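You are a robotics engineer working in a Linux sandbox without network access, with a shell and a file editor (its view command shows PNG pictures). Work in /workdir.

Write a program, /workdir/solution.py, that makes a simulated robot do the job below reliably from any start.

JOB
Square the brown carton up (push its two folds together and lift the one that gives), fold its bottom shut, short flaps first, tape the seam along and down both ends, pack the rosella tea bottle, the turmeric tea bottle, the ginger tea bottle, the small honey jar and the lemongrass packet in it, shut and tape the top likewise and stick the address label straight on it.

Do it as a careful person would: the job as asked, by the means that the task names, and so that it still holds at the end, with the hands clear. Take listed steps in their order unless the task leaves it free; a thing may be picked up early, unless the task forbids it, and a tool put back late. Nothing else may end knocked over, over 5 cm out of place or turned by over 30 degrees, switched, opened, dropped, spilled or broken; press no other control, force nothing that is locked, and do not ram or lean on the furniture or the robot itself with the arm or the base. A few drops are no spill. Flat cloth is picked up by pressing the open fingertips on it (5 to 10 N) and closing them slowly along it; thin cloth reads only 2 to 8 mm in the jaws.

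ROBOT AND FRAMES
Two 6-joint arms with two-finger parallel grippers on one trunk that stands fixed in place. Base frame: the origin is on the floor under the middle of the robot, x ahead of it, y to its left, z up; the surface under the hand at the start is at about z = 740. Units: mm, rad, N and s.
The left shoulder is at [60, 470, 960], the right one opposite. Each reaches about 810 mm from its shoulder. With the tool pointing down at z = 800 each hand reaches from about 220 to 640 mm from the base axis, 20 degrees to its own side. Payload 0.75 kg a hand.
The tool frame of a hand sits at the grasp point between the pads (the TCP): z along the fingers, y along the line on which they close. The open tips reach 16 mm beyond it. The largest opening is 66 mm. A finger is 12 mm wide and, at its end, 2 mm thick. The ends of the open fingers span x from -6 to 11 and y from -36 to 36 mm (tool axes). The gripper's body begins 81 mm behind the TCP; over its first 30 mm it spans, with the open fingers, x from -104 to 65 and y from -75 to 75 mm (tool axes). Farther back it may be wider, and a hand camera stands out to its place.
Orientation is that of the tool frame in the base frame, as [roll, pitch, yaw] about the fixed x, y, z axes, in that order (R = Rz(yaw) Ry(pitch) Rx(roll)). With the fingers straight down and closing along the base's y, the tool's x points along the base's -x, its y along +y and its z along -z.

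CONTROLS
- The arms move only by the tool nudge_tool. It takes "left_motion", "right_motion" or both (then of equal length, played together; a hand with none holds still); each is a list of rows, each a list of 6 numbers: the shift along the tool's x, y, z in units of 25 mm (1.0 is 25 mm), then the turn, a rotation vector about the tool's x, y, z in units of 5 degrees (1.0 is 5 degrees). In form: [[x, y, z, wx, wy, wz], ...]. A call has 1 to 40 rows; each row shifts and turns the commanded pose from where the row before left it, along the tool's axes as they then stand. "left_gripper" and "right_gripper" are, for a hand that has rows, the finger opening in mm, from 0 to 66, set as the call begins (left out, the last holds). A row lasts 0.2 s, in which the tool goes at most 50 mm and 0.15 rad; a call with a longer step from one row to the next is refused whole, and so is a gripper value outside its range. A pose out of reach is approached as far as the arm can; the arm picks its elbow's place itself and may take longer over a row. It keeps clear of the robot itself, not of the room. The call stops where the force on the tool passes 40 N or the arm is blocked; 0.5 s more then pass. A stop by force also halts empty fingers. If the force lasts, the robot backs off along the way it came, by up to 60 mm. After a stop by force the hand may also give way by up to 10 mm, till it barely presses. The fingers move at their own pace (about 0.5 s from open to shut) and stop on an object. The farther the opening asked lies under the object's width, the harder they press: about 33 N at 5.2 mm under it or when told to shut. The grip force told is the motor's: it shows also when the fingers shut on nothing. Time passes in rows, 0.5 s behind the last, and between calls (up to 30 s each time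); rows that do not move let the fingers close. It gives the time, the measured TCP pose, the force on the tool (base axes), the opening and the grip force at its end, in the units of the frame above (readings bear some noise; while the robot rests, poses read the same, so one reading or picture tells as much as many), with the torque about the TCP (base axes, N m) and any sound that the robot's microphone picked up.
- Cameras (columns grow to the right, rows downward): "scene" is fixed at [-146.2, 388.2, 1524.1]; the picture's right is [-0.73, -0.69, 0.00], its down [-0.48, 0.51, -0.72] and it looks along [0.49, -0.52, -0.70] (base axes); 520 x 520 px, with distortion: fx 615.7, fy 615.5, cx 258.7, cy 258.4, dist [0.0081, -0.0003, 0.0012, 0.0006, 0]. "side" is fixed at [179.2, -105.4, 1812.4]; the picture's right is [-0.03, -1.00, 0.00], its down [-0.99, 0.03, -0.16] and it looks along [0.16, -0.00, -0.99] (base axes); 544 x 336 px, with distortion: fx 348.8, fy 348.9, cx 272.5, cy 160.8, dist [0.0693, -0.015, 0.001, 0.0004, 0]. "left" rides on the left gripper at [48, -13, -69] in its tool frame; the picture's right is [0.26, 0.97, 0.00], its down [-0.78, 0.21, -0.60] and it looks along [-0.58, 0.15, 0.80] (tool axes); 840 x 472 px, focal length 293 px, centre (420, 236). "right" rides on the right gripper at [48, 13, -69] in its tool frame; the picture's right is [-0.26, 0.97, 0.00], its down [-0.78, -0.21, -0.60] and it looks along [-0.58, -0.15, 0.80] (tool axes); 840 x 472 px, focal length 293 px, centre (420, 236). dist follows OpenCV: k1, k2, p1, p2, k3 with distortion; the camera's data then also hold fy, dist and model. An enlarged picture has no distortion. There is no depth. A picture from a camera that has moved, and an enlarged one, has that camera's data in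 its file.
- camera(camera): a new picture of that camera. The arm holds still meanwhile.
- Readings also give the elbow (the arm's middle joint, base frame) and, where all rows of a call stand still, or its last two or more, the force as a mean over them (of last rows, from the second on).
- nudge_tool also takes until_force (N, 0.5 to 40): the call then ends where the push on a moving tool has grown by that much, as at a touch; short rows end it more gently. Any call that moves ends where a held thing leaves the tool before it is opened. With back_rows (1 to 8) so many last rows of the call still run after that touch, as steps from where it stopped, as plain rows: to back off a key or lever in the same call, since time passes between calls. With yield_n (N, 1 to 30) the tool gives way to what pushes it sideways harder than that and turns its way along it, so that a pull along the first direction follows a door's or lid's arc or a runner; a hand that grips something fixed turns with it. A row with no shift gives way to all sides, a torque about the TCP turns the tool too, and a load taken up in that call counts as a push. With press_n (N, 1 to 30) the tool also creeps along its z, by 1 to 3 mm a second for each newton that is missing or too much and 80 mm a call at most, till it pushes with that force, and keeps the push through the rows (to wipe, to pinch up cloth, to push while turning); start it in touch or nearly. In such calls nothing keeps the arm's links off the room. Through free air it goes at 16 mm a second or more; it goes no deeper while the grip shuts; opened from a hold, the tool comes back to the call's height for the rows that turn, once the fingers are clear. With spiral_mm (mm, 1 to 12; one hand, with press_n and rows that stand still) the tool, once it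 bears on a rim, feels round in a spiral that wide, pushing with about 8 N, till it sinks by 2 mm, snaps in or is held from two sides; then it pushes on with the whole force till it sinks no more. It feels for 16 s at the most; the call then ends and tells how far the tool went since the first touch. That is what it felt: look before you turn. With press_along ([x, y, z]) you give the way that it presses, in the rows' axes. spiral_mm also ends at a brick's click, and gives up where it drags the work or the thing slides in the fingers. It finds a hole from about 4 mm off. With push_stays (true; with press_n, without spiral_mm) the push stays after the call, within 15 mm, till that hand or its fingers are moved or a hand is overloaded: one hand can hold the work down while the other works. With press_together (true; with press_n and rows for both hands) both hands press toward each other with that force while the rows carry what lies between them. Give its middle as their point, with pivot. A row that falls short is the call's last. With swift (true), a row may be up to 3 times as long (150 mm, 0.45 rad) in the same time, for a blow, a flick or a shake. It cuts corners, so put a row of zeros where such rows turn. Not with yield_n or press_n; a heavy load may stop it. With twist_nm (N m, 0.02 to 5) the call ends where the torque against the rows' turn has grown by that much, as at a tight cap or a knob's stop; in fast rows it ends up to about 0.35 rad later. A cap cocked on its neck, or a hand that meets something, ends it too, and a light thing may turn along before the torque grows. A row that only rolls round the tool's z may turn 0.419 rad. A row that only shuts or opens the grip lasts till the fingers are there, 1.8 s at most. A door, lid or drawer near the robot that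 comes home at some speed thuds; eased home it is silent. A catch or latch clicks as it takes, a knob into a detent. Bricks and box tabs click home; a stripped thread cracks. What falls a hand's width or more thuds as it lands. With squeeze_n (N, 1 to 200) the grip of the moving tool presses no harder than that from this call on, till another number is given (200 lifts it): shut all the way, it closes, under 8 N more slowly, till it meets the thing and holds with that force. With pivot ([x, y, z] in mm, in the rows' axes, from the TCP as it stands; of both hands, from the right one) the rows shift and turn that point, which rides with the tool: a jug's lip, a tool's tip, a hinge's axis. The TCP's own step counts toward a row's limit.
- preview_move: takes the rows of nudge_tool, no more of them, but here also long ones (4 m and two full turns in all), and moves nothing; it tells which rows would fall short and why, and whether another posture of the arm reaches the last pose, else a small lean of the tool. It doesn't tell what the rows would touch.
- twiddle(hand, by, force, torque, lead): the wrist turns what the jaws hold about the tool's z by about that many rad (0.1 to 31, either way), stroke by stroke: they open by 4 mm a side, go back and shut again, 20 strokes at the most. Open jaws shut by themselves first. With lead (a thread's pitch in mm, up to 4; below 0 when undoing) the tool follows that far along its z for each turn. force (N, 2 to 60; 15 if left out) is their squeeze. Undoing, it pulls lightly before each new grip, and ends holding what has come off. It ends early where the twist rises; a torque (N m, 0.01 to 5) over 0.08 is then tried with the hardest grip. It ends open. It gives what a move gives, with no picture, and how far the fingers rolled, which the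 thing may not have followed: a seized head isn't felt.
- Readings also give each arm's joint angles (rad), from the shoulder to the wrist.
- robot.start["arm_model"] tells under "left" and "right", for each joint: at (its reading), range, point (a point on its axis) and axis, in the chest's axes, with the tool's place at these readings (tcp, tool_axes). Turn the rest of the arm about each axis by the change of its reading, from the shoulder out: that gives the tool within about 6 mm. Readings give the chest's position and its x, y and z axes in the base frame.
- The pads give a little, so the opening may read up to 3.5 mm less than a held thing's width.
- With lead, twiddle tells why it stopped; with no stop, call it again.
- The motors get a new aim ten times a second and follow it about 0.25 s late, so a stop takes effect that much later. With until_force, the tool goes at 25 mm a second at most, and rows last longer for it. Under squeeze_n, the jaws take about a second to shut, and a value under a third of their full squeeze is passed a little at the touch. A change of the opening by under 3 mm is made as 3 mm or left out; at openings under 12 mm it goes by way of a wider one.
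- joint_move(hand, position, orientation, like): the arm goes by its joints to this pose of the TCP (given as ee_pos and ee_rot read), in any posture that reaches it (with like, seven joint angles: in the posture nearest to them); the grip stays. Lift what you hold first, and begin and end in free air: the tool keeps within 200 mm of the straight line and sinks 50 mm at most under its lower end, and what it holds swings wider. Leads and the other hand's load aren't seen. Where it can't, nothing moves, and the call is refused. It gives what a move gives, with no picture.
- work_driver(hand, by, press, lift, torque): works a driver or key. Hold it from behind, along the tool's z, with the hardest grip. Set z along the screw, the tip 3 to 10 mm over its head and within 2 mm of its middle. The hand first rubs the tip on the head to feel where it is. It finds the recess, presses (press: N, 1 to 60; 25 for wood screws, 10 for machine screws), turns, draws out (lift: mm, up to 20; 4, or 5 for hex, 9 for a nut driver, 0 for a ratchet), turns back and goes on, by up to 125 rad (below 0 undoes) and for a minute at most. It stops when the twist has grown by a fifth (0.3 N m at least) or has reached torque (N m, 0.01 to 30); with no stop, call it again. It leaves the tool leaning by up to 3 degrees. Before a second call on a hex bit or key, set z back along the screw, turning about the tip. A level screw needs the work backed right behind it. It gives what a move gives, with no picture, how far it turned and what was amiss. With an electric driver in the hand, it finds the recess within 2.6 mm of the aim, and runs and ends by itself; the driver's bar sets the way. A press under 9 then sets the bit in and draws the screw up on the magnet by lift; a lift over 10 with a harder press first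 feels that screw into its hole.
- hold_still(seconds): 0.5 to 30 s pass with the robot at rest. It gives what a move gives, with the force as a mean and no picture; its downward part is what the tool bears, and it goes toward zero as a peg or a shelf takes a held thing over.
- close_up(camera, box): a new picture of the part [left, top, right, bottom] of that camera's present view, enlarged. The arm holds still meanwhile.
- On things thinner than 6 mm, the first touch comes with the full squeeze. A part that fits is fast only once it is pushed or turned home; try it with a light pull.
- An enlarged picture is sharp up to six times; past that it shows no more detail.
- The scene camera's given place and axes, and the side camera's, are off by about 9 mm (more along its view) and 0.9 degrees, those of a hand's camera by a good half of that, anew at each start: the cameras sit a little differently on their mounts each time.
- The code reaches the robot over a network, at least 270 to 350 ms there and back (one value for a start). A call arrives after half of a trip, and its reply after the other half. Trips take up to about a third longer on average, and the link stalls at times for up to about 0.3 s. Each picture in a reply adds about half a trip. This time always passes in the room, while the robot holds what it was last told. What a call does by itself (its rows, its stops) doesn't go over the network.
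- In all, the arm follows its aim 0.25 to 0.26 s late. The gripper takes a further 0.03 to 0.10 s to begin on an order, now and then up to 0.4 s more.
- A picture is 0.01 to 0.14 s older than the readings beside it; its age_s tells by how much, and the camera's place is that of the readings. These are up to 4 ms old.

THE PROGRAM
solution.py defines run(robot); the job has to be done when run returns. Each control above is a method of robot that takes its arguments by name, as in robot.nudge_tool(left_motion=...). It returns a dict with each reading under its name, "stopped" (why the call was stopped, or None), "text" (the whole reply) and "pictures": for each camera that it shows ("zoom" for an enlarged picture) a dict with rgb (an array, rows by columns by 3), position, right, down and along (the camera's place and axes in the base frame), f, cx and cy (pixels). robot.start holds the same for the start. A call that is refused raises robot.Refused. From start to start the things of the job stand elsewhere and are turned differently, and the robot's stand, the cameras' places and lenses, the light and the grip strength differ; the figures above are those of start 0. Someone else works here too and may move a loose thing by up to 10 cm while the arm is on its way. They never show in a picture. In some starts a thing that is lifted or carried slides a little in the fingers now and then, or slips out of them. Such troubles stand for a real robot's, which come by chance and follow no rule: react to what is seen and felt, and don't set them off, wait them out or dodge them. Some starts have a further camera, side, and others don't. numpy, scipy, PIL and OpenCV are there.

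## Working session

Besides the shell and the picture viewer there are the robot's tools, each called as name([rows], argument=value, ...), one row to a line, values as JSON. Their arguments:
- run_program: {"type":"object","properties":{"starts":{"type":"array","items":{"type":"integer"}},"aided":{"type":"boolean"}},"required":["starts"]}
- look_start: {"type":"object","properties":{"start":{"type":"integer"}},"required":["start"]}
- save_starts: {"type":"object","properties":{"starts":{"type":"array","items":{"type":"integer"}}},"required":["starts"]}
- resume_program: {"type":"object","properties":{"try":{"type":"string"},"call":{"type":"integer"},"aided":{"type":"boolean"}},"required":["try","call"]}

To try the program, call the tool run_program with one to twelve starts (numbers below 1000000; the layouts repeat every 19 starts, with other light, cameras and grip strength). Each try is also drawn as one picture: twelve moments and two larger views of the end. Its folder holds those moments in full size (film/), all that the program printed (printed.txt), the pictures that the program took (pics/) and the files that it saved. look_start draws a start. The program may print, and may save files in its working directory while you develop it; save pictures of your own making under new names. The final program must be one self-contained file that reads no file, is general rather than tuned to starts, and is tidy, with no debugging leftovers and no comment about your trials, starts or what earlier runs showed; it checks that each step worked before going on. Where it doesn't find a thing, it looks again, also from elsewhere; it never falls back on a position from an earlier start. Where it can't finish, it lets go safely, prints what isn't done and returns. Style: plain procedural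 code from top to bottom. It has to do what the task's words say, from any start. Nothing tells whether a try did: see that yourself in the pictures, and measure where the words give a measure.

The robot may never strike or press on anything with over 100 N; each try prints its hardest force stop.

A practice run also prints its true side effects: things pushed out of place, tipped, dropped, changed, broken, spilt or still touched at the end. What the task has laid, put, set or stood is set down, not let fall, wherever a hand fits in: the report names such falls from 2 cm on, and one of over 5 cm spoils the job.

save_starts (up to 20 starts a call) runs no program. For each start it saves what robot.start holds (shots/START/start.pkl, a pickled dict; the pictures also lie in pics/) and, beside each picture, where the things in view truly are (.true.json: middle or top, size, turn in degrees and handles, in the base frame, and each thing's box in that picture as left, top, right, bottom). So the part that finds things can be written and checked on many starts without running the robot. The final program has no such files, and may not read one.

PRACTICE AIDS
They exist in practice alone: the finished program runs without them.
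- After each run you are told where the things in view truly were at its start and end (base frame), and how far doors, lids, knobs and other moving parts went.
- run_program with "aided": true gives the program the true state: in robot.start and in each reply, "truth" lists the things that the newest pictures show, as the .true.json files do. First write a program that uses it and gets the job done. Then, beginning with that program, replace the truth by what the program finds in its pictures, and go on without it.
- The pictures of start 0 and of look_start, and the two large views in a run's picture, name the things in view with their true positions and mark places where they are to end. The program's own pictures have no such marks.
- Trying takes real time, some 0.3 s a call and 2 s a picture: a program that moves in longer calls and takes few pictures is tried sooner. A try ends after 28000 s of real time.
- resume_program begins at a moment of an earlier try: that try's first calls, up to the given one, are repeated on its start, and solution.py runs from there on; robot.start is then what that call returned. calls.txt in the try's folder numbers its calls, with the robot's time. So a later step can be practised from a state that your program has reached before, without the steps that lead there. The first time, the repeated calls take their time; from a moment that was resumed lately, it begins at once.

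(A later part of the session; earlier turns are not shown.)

```bash
cd /workdir/dev; ls; wc -l lib.py cam.py cal.py see.py room.py find.py s[0-9].py; ls /workdir
```

```text
build.sh
cal.py
cal0.py
cal10.pkl
cal14.pkl
cal19.pkl
cal5.pkl
cals.py
cam.py
chk.py
common.py
dbg.py
drift.py
dry.py
dry2.py
dryx.py
e0.py
e1.py
e10.py
e11.py
e12.py
e13.py
e14.py
e15.py
e16.py
e17.py
e18.py
e19.py
e2.py
e20.py
e21.py
e22.py
e23.py
e24.py
e25.py
e26.py
e27.py
e28.py
e29.py
e3.py
e30.py
e31.py
e32.py
e33.py
e34.py
e35.py
e36.py
e37.py
e38.py
e39.py
e4.py
e40.py
e41.py
e42.py
e5.py
e6.py
e7.py
e8.py
e9.py
ed.py
find.py
fit.py
fit2.py
fit3.py
fit4.py
fit5.py
fit6.py
fl.py
gun.py
ids.py
kp.py
lay.py
lb.py
lg
lib.py
lib_old.py
lj
log
mkcal.py
mkid.py
mkres.py
mont.py
off.py
ov.py
pk.py
plat.py
rc.py
rec.py
res.py
room.py
rv.py
s1.py
s2.py
s3.py
s4.py
s5.py
s6.py
see.py
slides.py
smoke.py
sq.py
st.py
t1.py
t10.py
t11.py
t12.py
t13.py
t14.py
t15.py
t16.py
t17.py
t2.py
t3.py
t4.py
t5.py
t6.py
t7.py
t8.py
t9.py
tail.py
tn.py
tour.pkl
tour.py
up.py
vis0.py
   320 lib.py
    59 cam.py
    60 cal.py
   170 see.py
   146 room.py
   172 find.py
   287 s1.py
   302 s2.py
   180 s3.py
   264 s4.py
   181 s5.py
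   163 s6.py
  2304 total
__pycache__
dev
pics
runs
shots
solution.py
start0
```

```bash
cd /workdir/dev; cat lib.py
```

```text
import math
import numpy as np
import cv2
from scipy.spatial.transform import Rotation as Rot

TABLE = 740.0
X, Y, Z = np.eye(3)
rad = math.radians
deg = math.degrees
G = {"cmd": {}, "aim": {}, "way": {}, "push": {}, "load": {"left": None, "right": None}, "now": None, "robot": None,
     "point": {"left": np.zeros(3), "right": np.zeros(3)},
     "wood": {}, "room": {}, "fixed": {}, "goods": {}, "packed": {},
     "zero": {"left": np.zeros(6), "right": np.zeros(6)},
     "mount": {camera: np.zeros(6) for camera in ("left", "right", "scene", "side")}}
SHOULDER = {"left": np.array([60.0, 470.0, 960.0]), "right": np.array([60.0, -470.0, 960.0])}


class Trouble(Exception):
    pass


def unit(v):
    v = np.asarray(v, float)
    return v / np.linalg.norm(v)


def rotv(axis, angle):
    return Rot.from_rotvec(unit(axis) * angle).as_matrix()


def pose(p, R=None):
    T = np.eye(4)
    T[:3, 3] = p
    if R is not None:
        T[:3, :3] = R
    return T


def at(T, p):
    return np.asarray(p, float) @ T[:3, :3].T + T[:3, 3]


def raised(T, height):
    return shifted(T, Z * height)


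def inv(T):
    return pose(-T[:3, :3].T @ T[:3, 3], T[:3, :3].T)


def shifted(T, d):
    return pose(T[:3, 3] + np.asarray(d, float), T[:3, :3])


def axes(z, x):
    """Tool axes with the fingers along z and the camera's side toward x."""
    z = unit(z)
    x = unit(np.asarray(x, float) - np.dot(x, z) * z)
    return np.column_stack([x, np.cross(z, x), z])


def down(heading, lean=0.0):
    """Fingers down, the back of the hand toward heading, the tips leaning that way."""
    h = np.array([math.cos(heading), math.sin(heading), 0.0])
    return axes(-Z * math.cos(lean) + h * math.sin(lean), -h * math.cos(lean) - Z * math.sin(lean))


def blend(A, B, t):
    w = Rot.from_matrix(A[:3, :3].T @ B[:3, :3]).as_rotvec()
    return pose(A[:3, 3] + t * (B[:3, 3] - A[:3, 3]), A[:3, :3] @ Rot.from_rotvec(w * t).as_matrix())


def turn_between(A, B):
    return Rot.from_matrix(A[:3, :3].T @ B[:3, :3]).magnitude()


def Rx(a):
    c, s = math.cos(a), math.sin(a)
    return np.array([[1, 0, 0], [0, c, -s], [0, s, c]])


def Ry(a):
    c, s = math.cos(a), math.sin(a)
    return np.array([[c, 0, s], [0, 1, 0], [-s, 0, c]])


def Rz(a):
    c, s = math.cos(a), math.sin(a)
    return np.array([[c, -s, 0], [s, c, 0], [0, 0, 1]])


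UPPER, FORE, HAND, BEND = 305.9, 300.0, 199.7, 0.1974
LIMITS = np.array([[-3.054, 3.054], [-1.815, 1.221], [0.2, 3.106], [-3.054, 3.054], [-1.832, 2.199], [-3.054, 3.054]])
STIFFNESS = np.array([67.0, 200.0, 240.0, 80.0, 140.0, 10.0])
TOOL = np.array([[0, 0, 1], [0, 1, 0], [-1, 0, 0]], float)


def fk(hand, q):
    """Tool pose, elbow and wrist for the six joint angles."""
    s = -1 if hand == "left" else 1
    R = Rz(s * q[0])
    elbow = SHOULDER[hand] + R @ Ry(q[1] + BEND) @ Z * UPPER
    R = R @ Ry(q[1] + q[2] - math.pi / 2)
    wrist = elbow + R @ X * FORE
    R = R @ Rx(s * q[3]) @ Ry(q[4]) @ Rx(s * q[5])
    return pose(wrist + R @ X * HAND, R @ TOOL), elbow, wrist


def ik(hand, T, flip=False):
    """Joint angles (elbow up) for a tool pose, or None where the wrist cannot get there."""
    s = -1 if hand == "left" else 1
    w = T[:3, 3] - T[:3, 2] * HAND - SHOULDER[hand]
    d = np.linalg.norm(w)
    if not 60 < d < UPPER + FORE:
        return None
    heading = math.atan2(w[1], w[0])
    up = math.atan2(math.hypot(w[0], w[1]), w[2]) - math.acos((UPPER ** 2 + d * d - FORE ** 2) / (2 * UPPER * d))
    q1 = up - BEND
    q2 = math.pi - math.acos((UPPER ** 2 + FORE ** 2 - d * d) / (2 * UPPER * FORE)) + BEND
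    M = (Rz(heading) @ Ry(q1 + q2 - math.pi / 2)).T @ T[:3, :3] @ TOOL.T
    k = -1 if flip else 1
    q4 = k * math.acos(np.clip(M[0, 0], -1, 1))
    q3 = math.atan2(k * M[1, 0], -k * M[2, 0])
    q5 = math.atan2(k * M[0, 1], k * M[0, 2])
    return np.array([s * heading, q1, q2, s * q3, q4, s * q5])


def within(q, margin):
    return (q > LIMITS[:, 0] + margin).all() and (q < LIMITS[:, 1] - margin).all()


def follow(hand, poses, q, margin=0.02):
    """The joints along a path from q on, or None if it leaves their range or makes the wrist jump."""
    out = []
    for T in poses:
        options = [a for a in (ik(hand, T), ik(hand, T, True)) if a is not None]
        if not options:
            return None
        new = min(options, key=lambda a: np.abs(a - q).sum())
        if np.abs(new - q).max() > 1.2 or not within(new - G["zero"][hand], margin):
            G["why"] = (len(out), q.round(2).tolist(), new.round(2).tolist())
            return None
        q = new
        out.append(q)
    return np.array(out)


def read_joints(hand):
    return np.delete(np.array(G["now"][hand + "_joint angles"]), 2)


def read_tool(hand):
    now = G["now"]
    return pose(now[hand + "_ee_pos"], Rot.from_euler("xyz", now[hand + "_ee_rot"]).as_matrix())


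def joints(hand):
    return read_joints(hand) + G["zero"][hand]


def tool(hand):
    """Where the tool truly is: its reading, corrected by the joints' zeros."""
    return fk(hand, joints(hand))[0] @ inv(fk(hand, read_joints(hand))[0]) @ read_tool(hand)


def force(hand):
    return np.array(G["now"][hand + "_contact_force"])


def gap(hand):
    return G["now"][hand + "_finger_gap"]


def call(name, **args):
    try:
        reply = getattr(G["robot"], name)(**args)
    except G["robot"].Refused as why:
        raise Trouble(f"a call was refused ({why})")
    if "left_ee_pos" in reply:
        G["now"] = reply
    G["last"] = reply
    return reply


def jacobian(hand, q, point=(0, 0, 0)):
    """How a point that rides with the tool shifts (mm) and turns for each joint's turn."""
    T = fk(hand, q)[0]
    moved = [fk(hand, q + 1e-5 * e)[0] for e in np.eye(6)]
    return np.array([np.r_[at(M, point) - at(T, point), Rot.from_matrix(M[:3, :3] @ T[:3, :3].T).as_rotvec()] for M in moved]).T / 1e-5


def lag(hand, q, way):
    """How far the joints rest off their command, by sag and friction, after turning that way (-1 to 1)."""
    T, elbow, wrist = fk(hand, q)
    turn = q[0] * (-1 if hand == "left" else 1)
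    e, w, t = ((p - SHOULDER[hand]) @ [math.cos(turn), math.sin(turn), 0] for p in (elbow, wrist, T[:3, 3]))
    upper, fore = (0.5 * e + w + 0.3 * t) / 1.8, (w + 0.4 * t) / 1.4 - e
    sag = np.array([0, 52e-6 * upper, 24e-6 * fore, 0, 0, 0])
    friction = np.array([0.0025, 38e-6 * abs(upper), 24e-6 * abs(fore), 0.002, 0.0035, 0.001])
    return sag - friction * way


def give(hand, q, push):
    """The joints' lead that makes the tool push with that force (N), its load's weight borne."""
    torque = jacobian(hand, q, G["point"][hand])[:3].T @ push if np.any(push) else np.zeros(6)
    if G["load"][hand]:
        weight, point = G["load"][hand]
        torque += jacobian(hand, q, point)[2] * weight
    return torque / 1000 / STIFFNESS


def count(a, b, step, turn):
    return max(1, math.ceil(np.linalg.norm(b[:3, 3] - a[:3, 3]) / step), math.ceil(turn_between(a, b) / turn))


def rows(start, poses):
    out = []
    for T in poses:
        D = inv(start) @ T
        out.append([float(v) for v in np.r_[D[:3, 3] / 25, Rot.from_matrix(D[:3, :3]).as_rotvec() / rad(5)]])
        start = T
    return out


def per_hand(value, hand, default=None):
    return value.get(hand, default) if isinstance(value, dict) else default if value is None else value


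def move(left=None, right=None, step=25.0, turn=0.11, grip=None, push=None, rest=0, **options):
    """Straight moves through the given poses; two hands' lists are played side by side.

    The commands lead the poses by the joints' sag and friction and by what the push at the end takes."""
    goals = {h: g if isinstance(g, list) else [g] for h, g in (("left", left), ("right", right)) if g is not None}
    poses = {h: [G["aim"][h]] for h in goals}
    for i in range(max(len(g) for g in goals.values())):
        ends = {h: (poses[h][-1], g[min(i, len(g) - 1)]) for h, g in goals.items()}
        n = max(count(a, b, step, turn) for a, b in ends.values())
        for h, (a, b) in ends.items():
            poses[h] += [blend(a, b, (k + 1) / n) for k in range(n)]
    plan = {}
    for h in goals:
        qs = follow(h, poses[h] + [poses[h][-1]] * rest, joints(h))
        if qs is None:
            raise Trouble(f"the {h} hand cannot reach {np.round(poses[h][-1][:3, 3])}")
        way, before, after = G["way"][h], G["push"][h], np.array(per_hand(push, h, np.zeros(3)), float)
        plan[h] = []
        for k in range(1, len(qs)):
            way = np.clip(way + (qs[k] - qs[k - 1]) / 0.001, -1, 1)
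            now = before + (after - before) * min(1, k / min(3, len(qs) - 1))
            q = qs[k] - lag(h, qs[k], way) + give(h, qs[k], now) - G["zero"][h]
            plan[h].append((fk(h, q)[0], fk(h, qs[k])[0], way, now))
    for i in range(0, len(plan[h]), 40):
        args = dict(options)
        for h in plan:
            args[h + "_motion"] = rows(G["cmd"][h], [p[0] for p in plan[h][i:i + 40]])
            if per_hand(grip, h) is not None:
                args[h + "_gripper"] = float(per_hand(grip, h))
        reply = call("nudge_tool", **args)
        stopped = reply["stopped"] or next((k for k in reply if "out of reach" in k), None)
        if stopped:
            forget()
            raise Trouble(f"a move was stopped ({stopped})")
        for h in plan:
            G["cmd"][h], G["aim"][h], G["way"][h], G["push"][h] = plan[h][i:i + 40][-1]


def forget():
    """After a stop the commands are those under which the hands rest where they are."""
    for h in SHOULDER:
        q, still = joints(h), np.zeros(6)
        G["cmd"][h] = fk(h, q - lag(h, q, still) + give(h, q, np.zeros(3)) - G["zero"][h])[0]
        G["aim"][h], G["way"][h], G["push"][h] = tool(h), still, np.zeros(3)


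def mv(hand, goal, **options):
    move(**{hand: goal}, **options)


def rel(hand, shift, **options):
    mv(hand, shifted(G["aim"][hand], shift), **options)


def between(hand, A, B, n=10):
    """Poses from A to B with the joints turning evenly."""
    a, b = ik(hand, A), ik(hand, B)
    return [A, B] if a is None or b is None else [fk(hand, q)[0] for q in np.linspace(a, b, n + 1)]


def settle(hand, T, mask=(1, 1, 1), tolerance=1.0):
    """Go to a pose and correct the aim by the readings; returns the aim's offset."""
    offset = np.zeros(3)
    for _ in range(3):
        mv(hand, shifted(T, offset), step=6)
        miss = (T[:3, 3] - tool(hand)[:3, 3]) * mask
        if np.abs(miss).max() < tolerance:
            break
        offset += miss
    return offset


def swing(hand, goal):
    """Turn the joints to these angles; this also ties the arm's command to a known pose."""
    way = np.clip((goal - joints(hand)) / 0.005, -1, 1)
    q = goal - lag(hand, goal, way) + give(hand, goal, np.zeros(3)) - G["zero"][hand]
    T, C = fk(hand, goal)[0], fk(hand, q)[0]
    reply = call("joint_move", hand=hand, position=[float(v) for v in C[:3, 3]],
                 orientation=[float(v) for v in Rot.from_matrix(C[:3, :3]).as_euler("xyz")],
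                 like=[float(v) for v in np.insert(q, 2, 0)])
    if reply["stopped"]:
        forget()
        raise Trouble(f"a move was stopped ({reply['stopped']})")
    G["cmd"][hand], G["aim"][hand], G["way"][hand], G["push"][hand] = C, T, way, np.zeros(3)


def begin(robot):
    G["robot"] = robot
    G["now"] = G["last"] = robot.start
    if "left_ee_pos" not in robot.start:
        call("hold_still", seconds=0.5)
    forget()
```

```bash
cd /workdir/dev; cat s1.py
```

```text
TOUR = {
    "left": [
        (0.68, -0.02, 1.79, 0, 1.37, 0.16), (1.12, 0.3, 0.87, 0.07, 2.04, 0.69), (-0.26, 0.4, 1.69, 0.63, 1.96, -0.51),
        (1.22, 0.1, 0.98, -0.69, 1.53, -2.04), (1.07, 0.07, 2.42, -1.96, 0.99, 0.02), (0.84, 0.75, 0.78, -0.29, 1.87, -1.54),
        (0.96, 0.26, 1.87, -0.58, 0.39, -1.32), (0.68, -0.45, 2.53, 0.41, 0.43, -1.86), (-0.51, -0.35, 2.54, 1.03, 0.96, -2.21),
        (-0.51, 0.25, 2.14, 0.76, 1.8, -2.19), (-0.28, 0.46, 1.74, 1.08, 1.59, -1.65), (0.39, -0.24, 2.44, 1.7, 1.16, -0.75),
        (0.98, 0.13, 2.01, 0.9, 0.49, 0.06), (0.55, -0.77, 2.46, 1.4, 0.55, 0.25), (0.8, 0.26, 2.02, 1.68, 0.51, -0.47),
        (-0.59, -0.4, 2.54, 1.09, 1.65, 0.91), (-0.28, -0.21, 2.68, 1.83, 0.6, 1.63), (1.17, -0.15, 1.43, -0.42, 1.12, 2.44),
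        (0.42, 0.66, 0.68, 1.16, 1.83, 1.59)],
    "right": [
        (0.68, -0.02, 1.79, 0, 1.37, 0.16), (1.2, 0.17, 1, -0.45, 1.93, 0.12), (1.07, 0.03, 2.05, -1.82, 0.54, -1.25),
        (1.22, 0.36, 1.58, -0.69, 1.35, -0.95), (-0.3, 0.47, 1.44, 0.62, 1.98, -1.09), (-0.54, -0.68, 2.5, 0.55, 0.89, -1.82),
        (-0.34, -0.64, 1.97, 0.75, 1.42, -2.53), (1.16, 0.24, 0.83, -0.76, 1.53, -1.84), (1.16, 0.46, 0.74, -1.01, 1.97, -1.91),
        (-0.8, -0.09, 2.57, 1, 1.52, -0.68), (-0.7, -0.08, 2.64, 1.38, 1.49, -0.31), (-0.7, -0.48, 2.26, 1.06, 1.76, 0.57),
        (0.61, 0.37, 1.85, 1.62, 0.62, 0.03), (0.68, -0.51, 2.28, 1.46, 0.35, 0.96), (-0.7, -0.2, 2.5, 0.9, 1.15, 2.37),
        (0.83, -0.58, 2.36, 0.04, 0.78, 1.68), (0.85, 0.11, 2.09, -0.89, 0.34, 2.59), (0.51, -0.62, 2.02, 0.69, 0.76, 1.08),
        (0.09, 0.36, 0.77, 1.4, 1.92, 1.84)],
}
LOOKOUTS = [("right", pose([400, -600, 1020], down(rad(80), rad(-10)))), ("left", pose([330, 130, 1080], down(rad(-50), rad(-10)))),
            ("right", pose([330, -170, 1130], down(rad(50), rad(10)))), ("left", pose([400, 300, 1040], down(rad(-20), rad(-15))))]


def views_of(point, radius, hands=SHOULDER):
    return [close_view(camera, point, radius) for camera in G["fixed"]] + [picture(hand) for hand in hands]


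def calibrate():
    """Show the hands' cameras the table from many postures and correct the arms' readings by them."""
    furnish(175, 560)
    G["room"]["unknown"] = [solid(np.eye(4), (0, 900), (-900, 600), (TABLE, 870))]
    for hand in SHOULDER if tool("left")[1, 3] < -tool("right")[1, 3] else ("right", "left"):
        go(hand, fk(hand, TOUR[hand][0])[0], 66)
    views = []
    for stop in zip(*TOUR.values()):
        move(*[between(hand, G["aim"][hand], fk(hand, q)[0], 30)[1:] for hand, q in zip(TOUR, stop)], step=36, turn=0.12)
        views += [picture(hand) for hand in SHOULDER]
    go(*LOOKOUTS[0])
    views.append(picture("right"))
    rest()
    for camera in ("scene", "side"):
        try:
            views.append(picture(camera))
            G["fixed"][camera] = views[-1]
        except Trouble:
            pass
    views += views_of([650, -200, 850], 300) + views_of([400, 50, 770], 300, ()) + views_of([380, -400, 750], 300, ())
    agreeing = adjust(views)
    note("calibrated", agreeing, {h: np.degrees(z).round(1) for h, z in G["zero"].items()})  #D
    if agreeing < 300:
        raise Trouble("the cameras' pictures do not agree")
    G["aim"] = {hand: tool(hand) for hand in SHOULDER}
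    learn_wood(views)
    find_table(views)
    return views


def sought(finder, what, views):
    """What a finder makes of the views; where it finds nothing, the hands look from elsewhere too."""
    for hand, lookout in LOOKOUTS + [(None, None)]:
        found = finder(views)
        keep(what, views)  #D
        if found is not None:
            rest()
            return found
        if hand:
            rest(*[h for h in SHOULDER if h != hand])
            go(hand, lookout, 66)
            views = views + [picture(hand)]
    raise Trouble(f"the {what} cannot be seen")


def survey():
    views = calibrate()
    G["goods"] = dict.fromkeys(["jar", "packet", "bottle 1", "bottle 2", "bottle 3"])
    G["gun"], G["label"] = sought(find_gun, "tape gun", views), sought(find_label, "label", views)
    G["flat"] = sought(find_flat, "flat carton", views)
    sought(find_goods, "goods", views)
    del G["room"]["unknown"]
    G["work"] = pose([max(355, G["table"]["near"] + 105), -160, TABLE], Rz(rad(68)))
    fit_frame()  #D


def look_for_goods():
    rest()
    sought(find_goods, "goods", views_of([400, 80, 790], 330))
    audit_goods()  #D


def kind_of(name):
    return GOODS[name.split()[0]]


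def good_balls(name):
    """Balls that cover a good, in its own frame."""
    good = kind_of(name)
    r = good["radius"] or 27
    return np.array([(x, 0, z, r) for x in (-good["half"][0] / 2, good["half"][0] / 2) for z in np.linspace(r - 4, good["height"] - r, 4)])


def opening_for(name):
    return min(65, kind_of(name)["width"] + 19)


def grips(hand, name, depth, leans=(0, 12, 24, 36, 48), T=None, without=()):
    """Poses in which the hand can take a good by its top, the best first."""
    T, solids, found = G["goods"][name] if T is None else T, obstacles(name, "table", *without), []
    radial = bearing(hand, T[:3, 3])
    for heading in heading_of(T) + np.array([0, math.pi]) if name == "packet" else radial + np.radians(np.arange(-120, 121, 15)):
        for lean in leans:
            P = pose(T[:3, 3] + Z * (kind_of(name)["height"] - depth), down(heading, rad(lean)))
            room = room_for(hand, [raised(P, h) for h in (0, 20, 45, 80)], opening_for(name), solids)
            if room > 4:
                found.append((abs(wrapped(heading - radial)) * 2 + lean / 8 - min(room, 18), P))
    return [P for _, P in sorted(found, key=lambda f: f[0])]


def last_look(hand, kind, T):
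    """How far (mm, mm, degrees) a good under the hand stands from frame T, by its colour and by its outline."""
    views = [picture(hand)]
    colour, seen = spots_of(views, kind, *(T[:2, 3:] + [-64, 64]), 1)[0]
    fits = [pinned(views, kind, seen)] + [pinned(views, kind, T, 7)] * int(colour < 0.7)
    note("   looks", round(colour, 2), [((F - T)[:2, 3].round(1).tolist(), round(float(e), 2)) for F, e in fits]); keep("last " + kind, views)  #D
    best = max(fits, key=lambda f: f[1])[0]
    if colour < 0.3 or np.linalg.norm((best - seen)[:2, 3]) > 25:
        raise Trouble(f"the {kind} is not where it was")
    return [*(best - T)[:2, 3], deg(wrapped(heading_of(best) - heading_of(T), math.pi)) * (kind == "packet")]


def take(hand, name, P):
    """Close on a good after a last look at it; returns the hand's pose in the good's frame."""
    T, good, kind = G["goods"][name], kind_of(name), name.split()[0]
    above = TABLE + good["height"] + 26 - P[2, 3]
    go(hand, raised(P, 80), opening_for(name))
    for limit in (18, 7):
        offset = settle(hand, raised(P, above), (1, 1, 0), 1.5)
        x = last_look(hand, kind, T)
        note("last look", name, np.round(x, 1))  #D
        T, P, shift = nudged(T, x), nudged(T, x) @ inv(T) @ P, math.hypot(*x[:2])
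        if shift > limit or abs(x[2]) > limit or room_for(hand, [P], opening_for(name), obstacles(name, "table")) < -3:
            raise Trouble(f"the {kind} is not where it was")
        if shift < 7:
            break
    mv(hand, [raised(shifted(P, offset), above - 6), shifted(P, offset)], step=6)
    rel(hand, [0, 0, 0], grip=0, rest=6, squeeze_n=22)
    st("took " + name, [hand])  #D
    if not holds(hand, name):
        set_grip(hand, opening_for(name))
        raise Trouble(f"the {kind} is not in the jaws")
    return inv(T) @ tool(hand)


def holds(hand, name):
    return abs(gap(hand) - kind_of(name)["width"]) < 6


def gauge_good(hand, name, D):
    """The hand's pose in the frame of the good that it carries: D, unless the good is clearly seen to have slid."""
    if not holds(hand, name):
        raise Trouble(f"the {name.split()[0]} slipped from the jaws")
    T, good = tool(hand) @ inv(D), kind_of(name)
    views = views_of(at(T, [0, 0, good["height"] / 2]), 110, [hand])
    keep("held " + name, views); KEPT[-1]["T"] = T  #D

    def hanging(x):
        return T @ pose(D[:3, 3] + unit(np.cross(D[:3, 1], Z)) * x[1] + Z * x[2], rotv(D[:3, 1], rad(x[0]))) @ pose(-D[:3, 3])

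    def outline(x):
        return [at(hanging(x), part) for part in [good["top"], *good["body"]]]

    x, score = fit(views, outline, (9, 8, 9))
    slid = score > fit(views, outline, (1, 1.5, 1.5))[1] + 0.115
    note("held", name, x, round(score, 2), "SLID" * int(slid)); audit_held(name, T, hanging(x * slid))  #D
    return inv(hanging(x)) @ tool(hand) if slid else D


def set_down(hand, Q, opening, aside=(0, 0, 0)):
    """Lower what the hand holds till it stands, open gently and rise off it; above a rim's height it keeps aside."""
    Q = shifted(Q, settle(hand, pose([*(Q[:3, 3] + aside)[:2], G["aim"][hand][2, 3] - 6], Q[:3, :3]), (1, 1, 0), 1.5))
    for height, step in ((122, 12), (116, 4), (45, 12), (12, 8), (-1.5, 3)):
        if G["aim"][hand][2, 3] > Q[2, 3] + height:
            mv(hand, shifted(raised(Q, height), np.multiply(aside, height > 120)), step=step)
            st(f"set {height}", [hand])  #D
            if tool(hand)[2, 3] > Q[2, 3] + height + 11:
                raise Trouble("something is in the way of setting down")
    width = gap(hand)
    rel(hand, [0, 0, 0], grip=0, rest=4, squeeze_n=3)
    set_grip(hand, min(66, width + 5))
    set_grip(hand, opening)
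    mv(hand, raised(Q, 40), step=8)


def carry(hand, name, P, path, spot, opening, aside=(0, 0, 0)):
    """Take a good in pose P, carry it along a path and stand it on a spot; if that fails, it is put back."""
    T, D = G["goods"][name], take(hand, name, P)
    try:
        mv(hand, path[0], step=10)
        mv(hand, path[1:], step=15)
        set_down(hand, spot @ gauge_good(hand, name, D), opening, aside)
    except Trouble:
        st("trouble", [hand]); audit_goods(True)  #D
        nearest = int(np.argmin([np.linalg.norm((C - tool(hand))[:3, 3] * [1, 1, 0.3]) for C in path]))
        mv(hand, path[nearest::-1], step=12)
        if holds(hand, name):
            set_down(hand, T @ gauge_good(hand, name, D), opening_for(name))
        raise
    rel(hand, [0, 0, max(80, (path[-1] - spot @ D)[2, 3] - kind_of(name)["height"]) - 40], step=12)


def carry_path(hand, name, P, spot):
    """The lowest free way on which a good, held in pose P, gets over a spot; None if there is none."""
    T, solids, width = G["goods"][name], obstacles(name, "table"), kind_of(name)["width"]
    Q, load = spot @ inv(T) @ P, carried(inv(P) @ T, good_balls(name))
    if room_for(hand, [raised(Q, h) for h in (0, 20, 45, 80)], opening_for(name), solids) < 6:
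        return None
    need = min(15, room_for(hand, [P], width, solids, load) - 2, room_for(hand, [Q], width, solids, load) - 2)
    for lift in (30, 90, 135):
        path = between(hand, raised(P, lift), raised(Q, lift), 12)
        if room_for(hand, [raised(P, lift / 2)] + path + [raised(Q, lift / 2)], width, solids, load) > need:
            return path
    return None


def transfer_plan(name, spots):
    for P in grips("left", name, 7)[:12]:
        for spot in spots:
            path = carry_path("left", name, P, spot)
            if path:
                return P, path, spot
    return None


def transfer(name, spots):
    """The left hand stands a good on the first of the spots that it can take it to."""
    plan = transfer_plan(name, spots)
    if plan is None:
        raise Trouble(f"no way is free for the {name.split()[0]}")
    note("transfer", name, show_frame(G["goods"][name]), "->", show_frame(plan[2]), "lift", round(plan[1][0][2, 3] - plan[0][2, 3]), "lean", round(deg(math.acos(-plan[0][2, 2]))))  #D
    carry("left", name, *plan, opening_for(name))
    stand_good(name, plan[2])
    audit_goods(True)  #D


def free_spots(name, xs, ys, cost, busy):
    """Frames, the cheapest first, in which a good would stand clear of the other things and of the busy balls."""
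    solids, T, found = obstacles(name, "table"), G["goods"][name], []
    points = grid(xs, ys, TABLE, 15).reshape(-1, 3)
    for p in points[on_table(points, 45)]:
        column = np.array([(*p[:2], TABLE + z, 44 if name == "packet" else 25) for z in (25, 55, 85)])
        room = distance(column, solids)
        if room > 15 and not in_the_way(name, pose(p), busy, 22 + 22 * (name == "packet")):
            found.append((cost(p) - min(room, 50), p))
    turns = np.radians([0, 45, -45, 90, -90])
    return [pose(p, Rz(turn) @ T[:3, :3]) for _, p in sorted(found, key=lambda f: f[0])[:40] for turn in turns]


def in_the_way(name, T, busy, margin):
    good = kind_of(name)
    (a, b), r = good["half"], good["radius"]
    return len(busy) > 0 and distance(busy, [solid(T, (-a, a), (-b, b), (0, good["height"] - 0.65 * r), r)]) < margin


def first_to_move(name):
    """The good itself if the left hand gets at it, else the one that keeps the hand from it."""
    near = sorted(G["goods"], key=lambda n: np.linalg.norm(G["goods"][n][:3, 3] - G["goods"][name][:3, 3]))
    free = [n for n in near if grips("left", n, 7)]
    return next((n for n in free if grips("left", name, 7, without=[n])), (free + near)[0])


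def make_room(busy):
    """Stand the goods that are in the way of the coming moves aside."""
    for _ in range(12):
        names = [name for name, T in G["goods"].items() if in_the_way(name, T, busy, 14)]
        if not names:
            return
        name = first_to_move(max(names, key=lambda n: G["goods"][n][1, 3] + 1000 * bool(grips("left", n, 7))))
        start = G["goods"][name][:3, 3]
        try:
            transfer(name, free_spots(name, (200, 600), (60, 440), lambda p: 0.08 * np.linalg.norm(p - start), busy))
            if len(names) > 1:
                continue
        except Trouble as why:
            note("TROUBLE", why)  #D
            withdraw("left")
        look_for_goods()
    raise Trouble("the goods cannot be stood aside")
```

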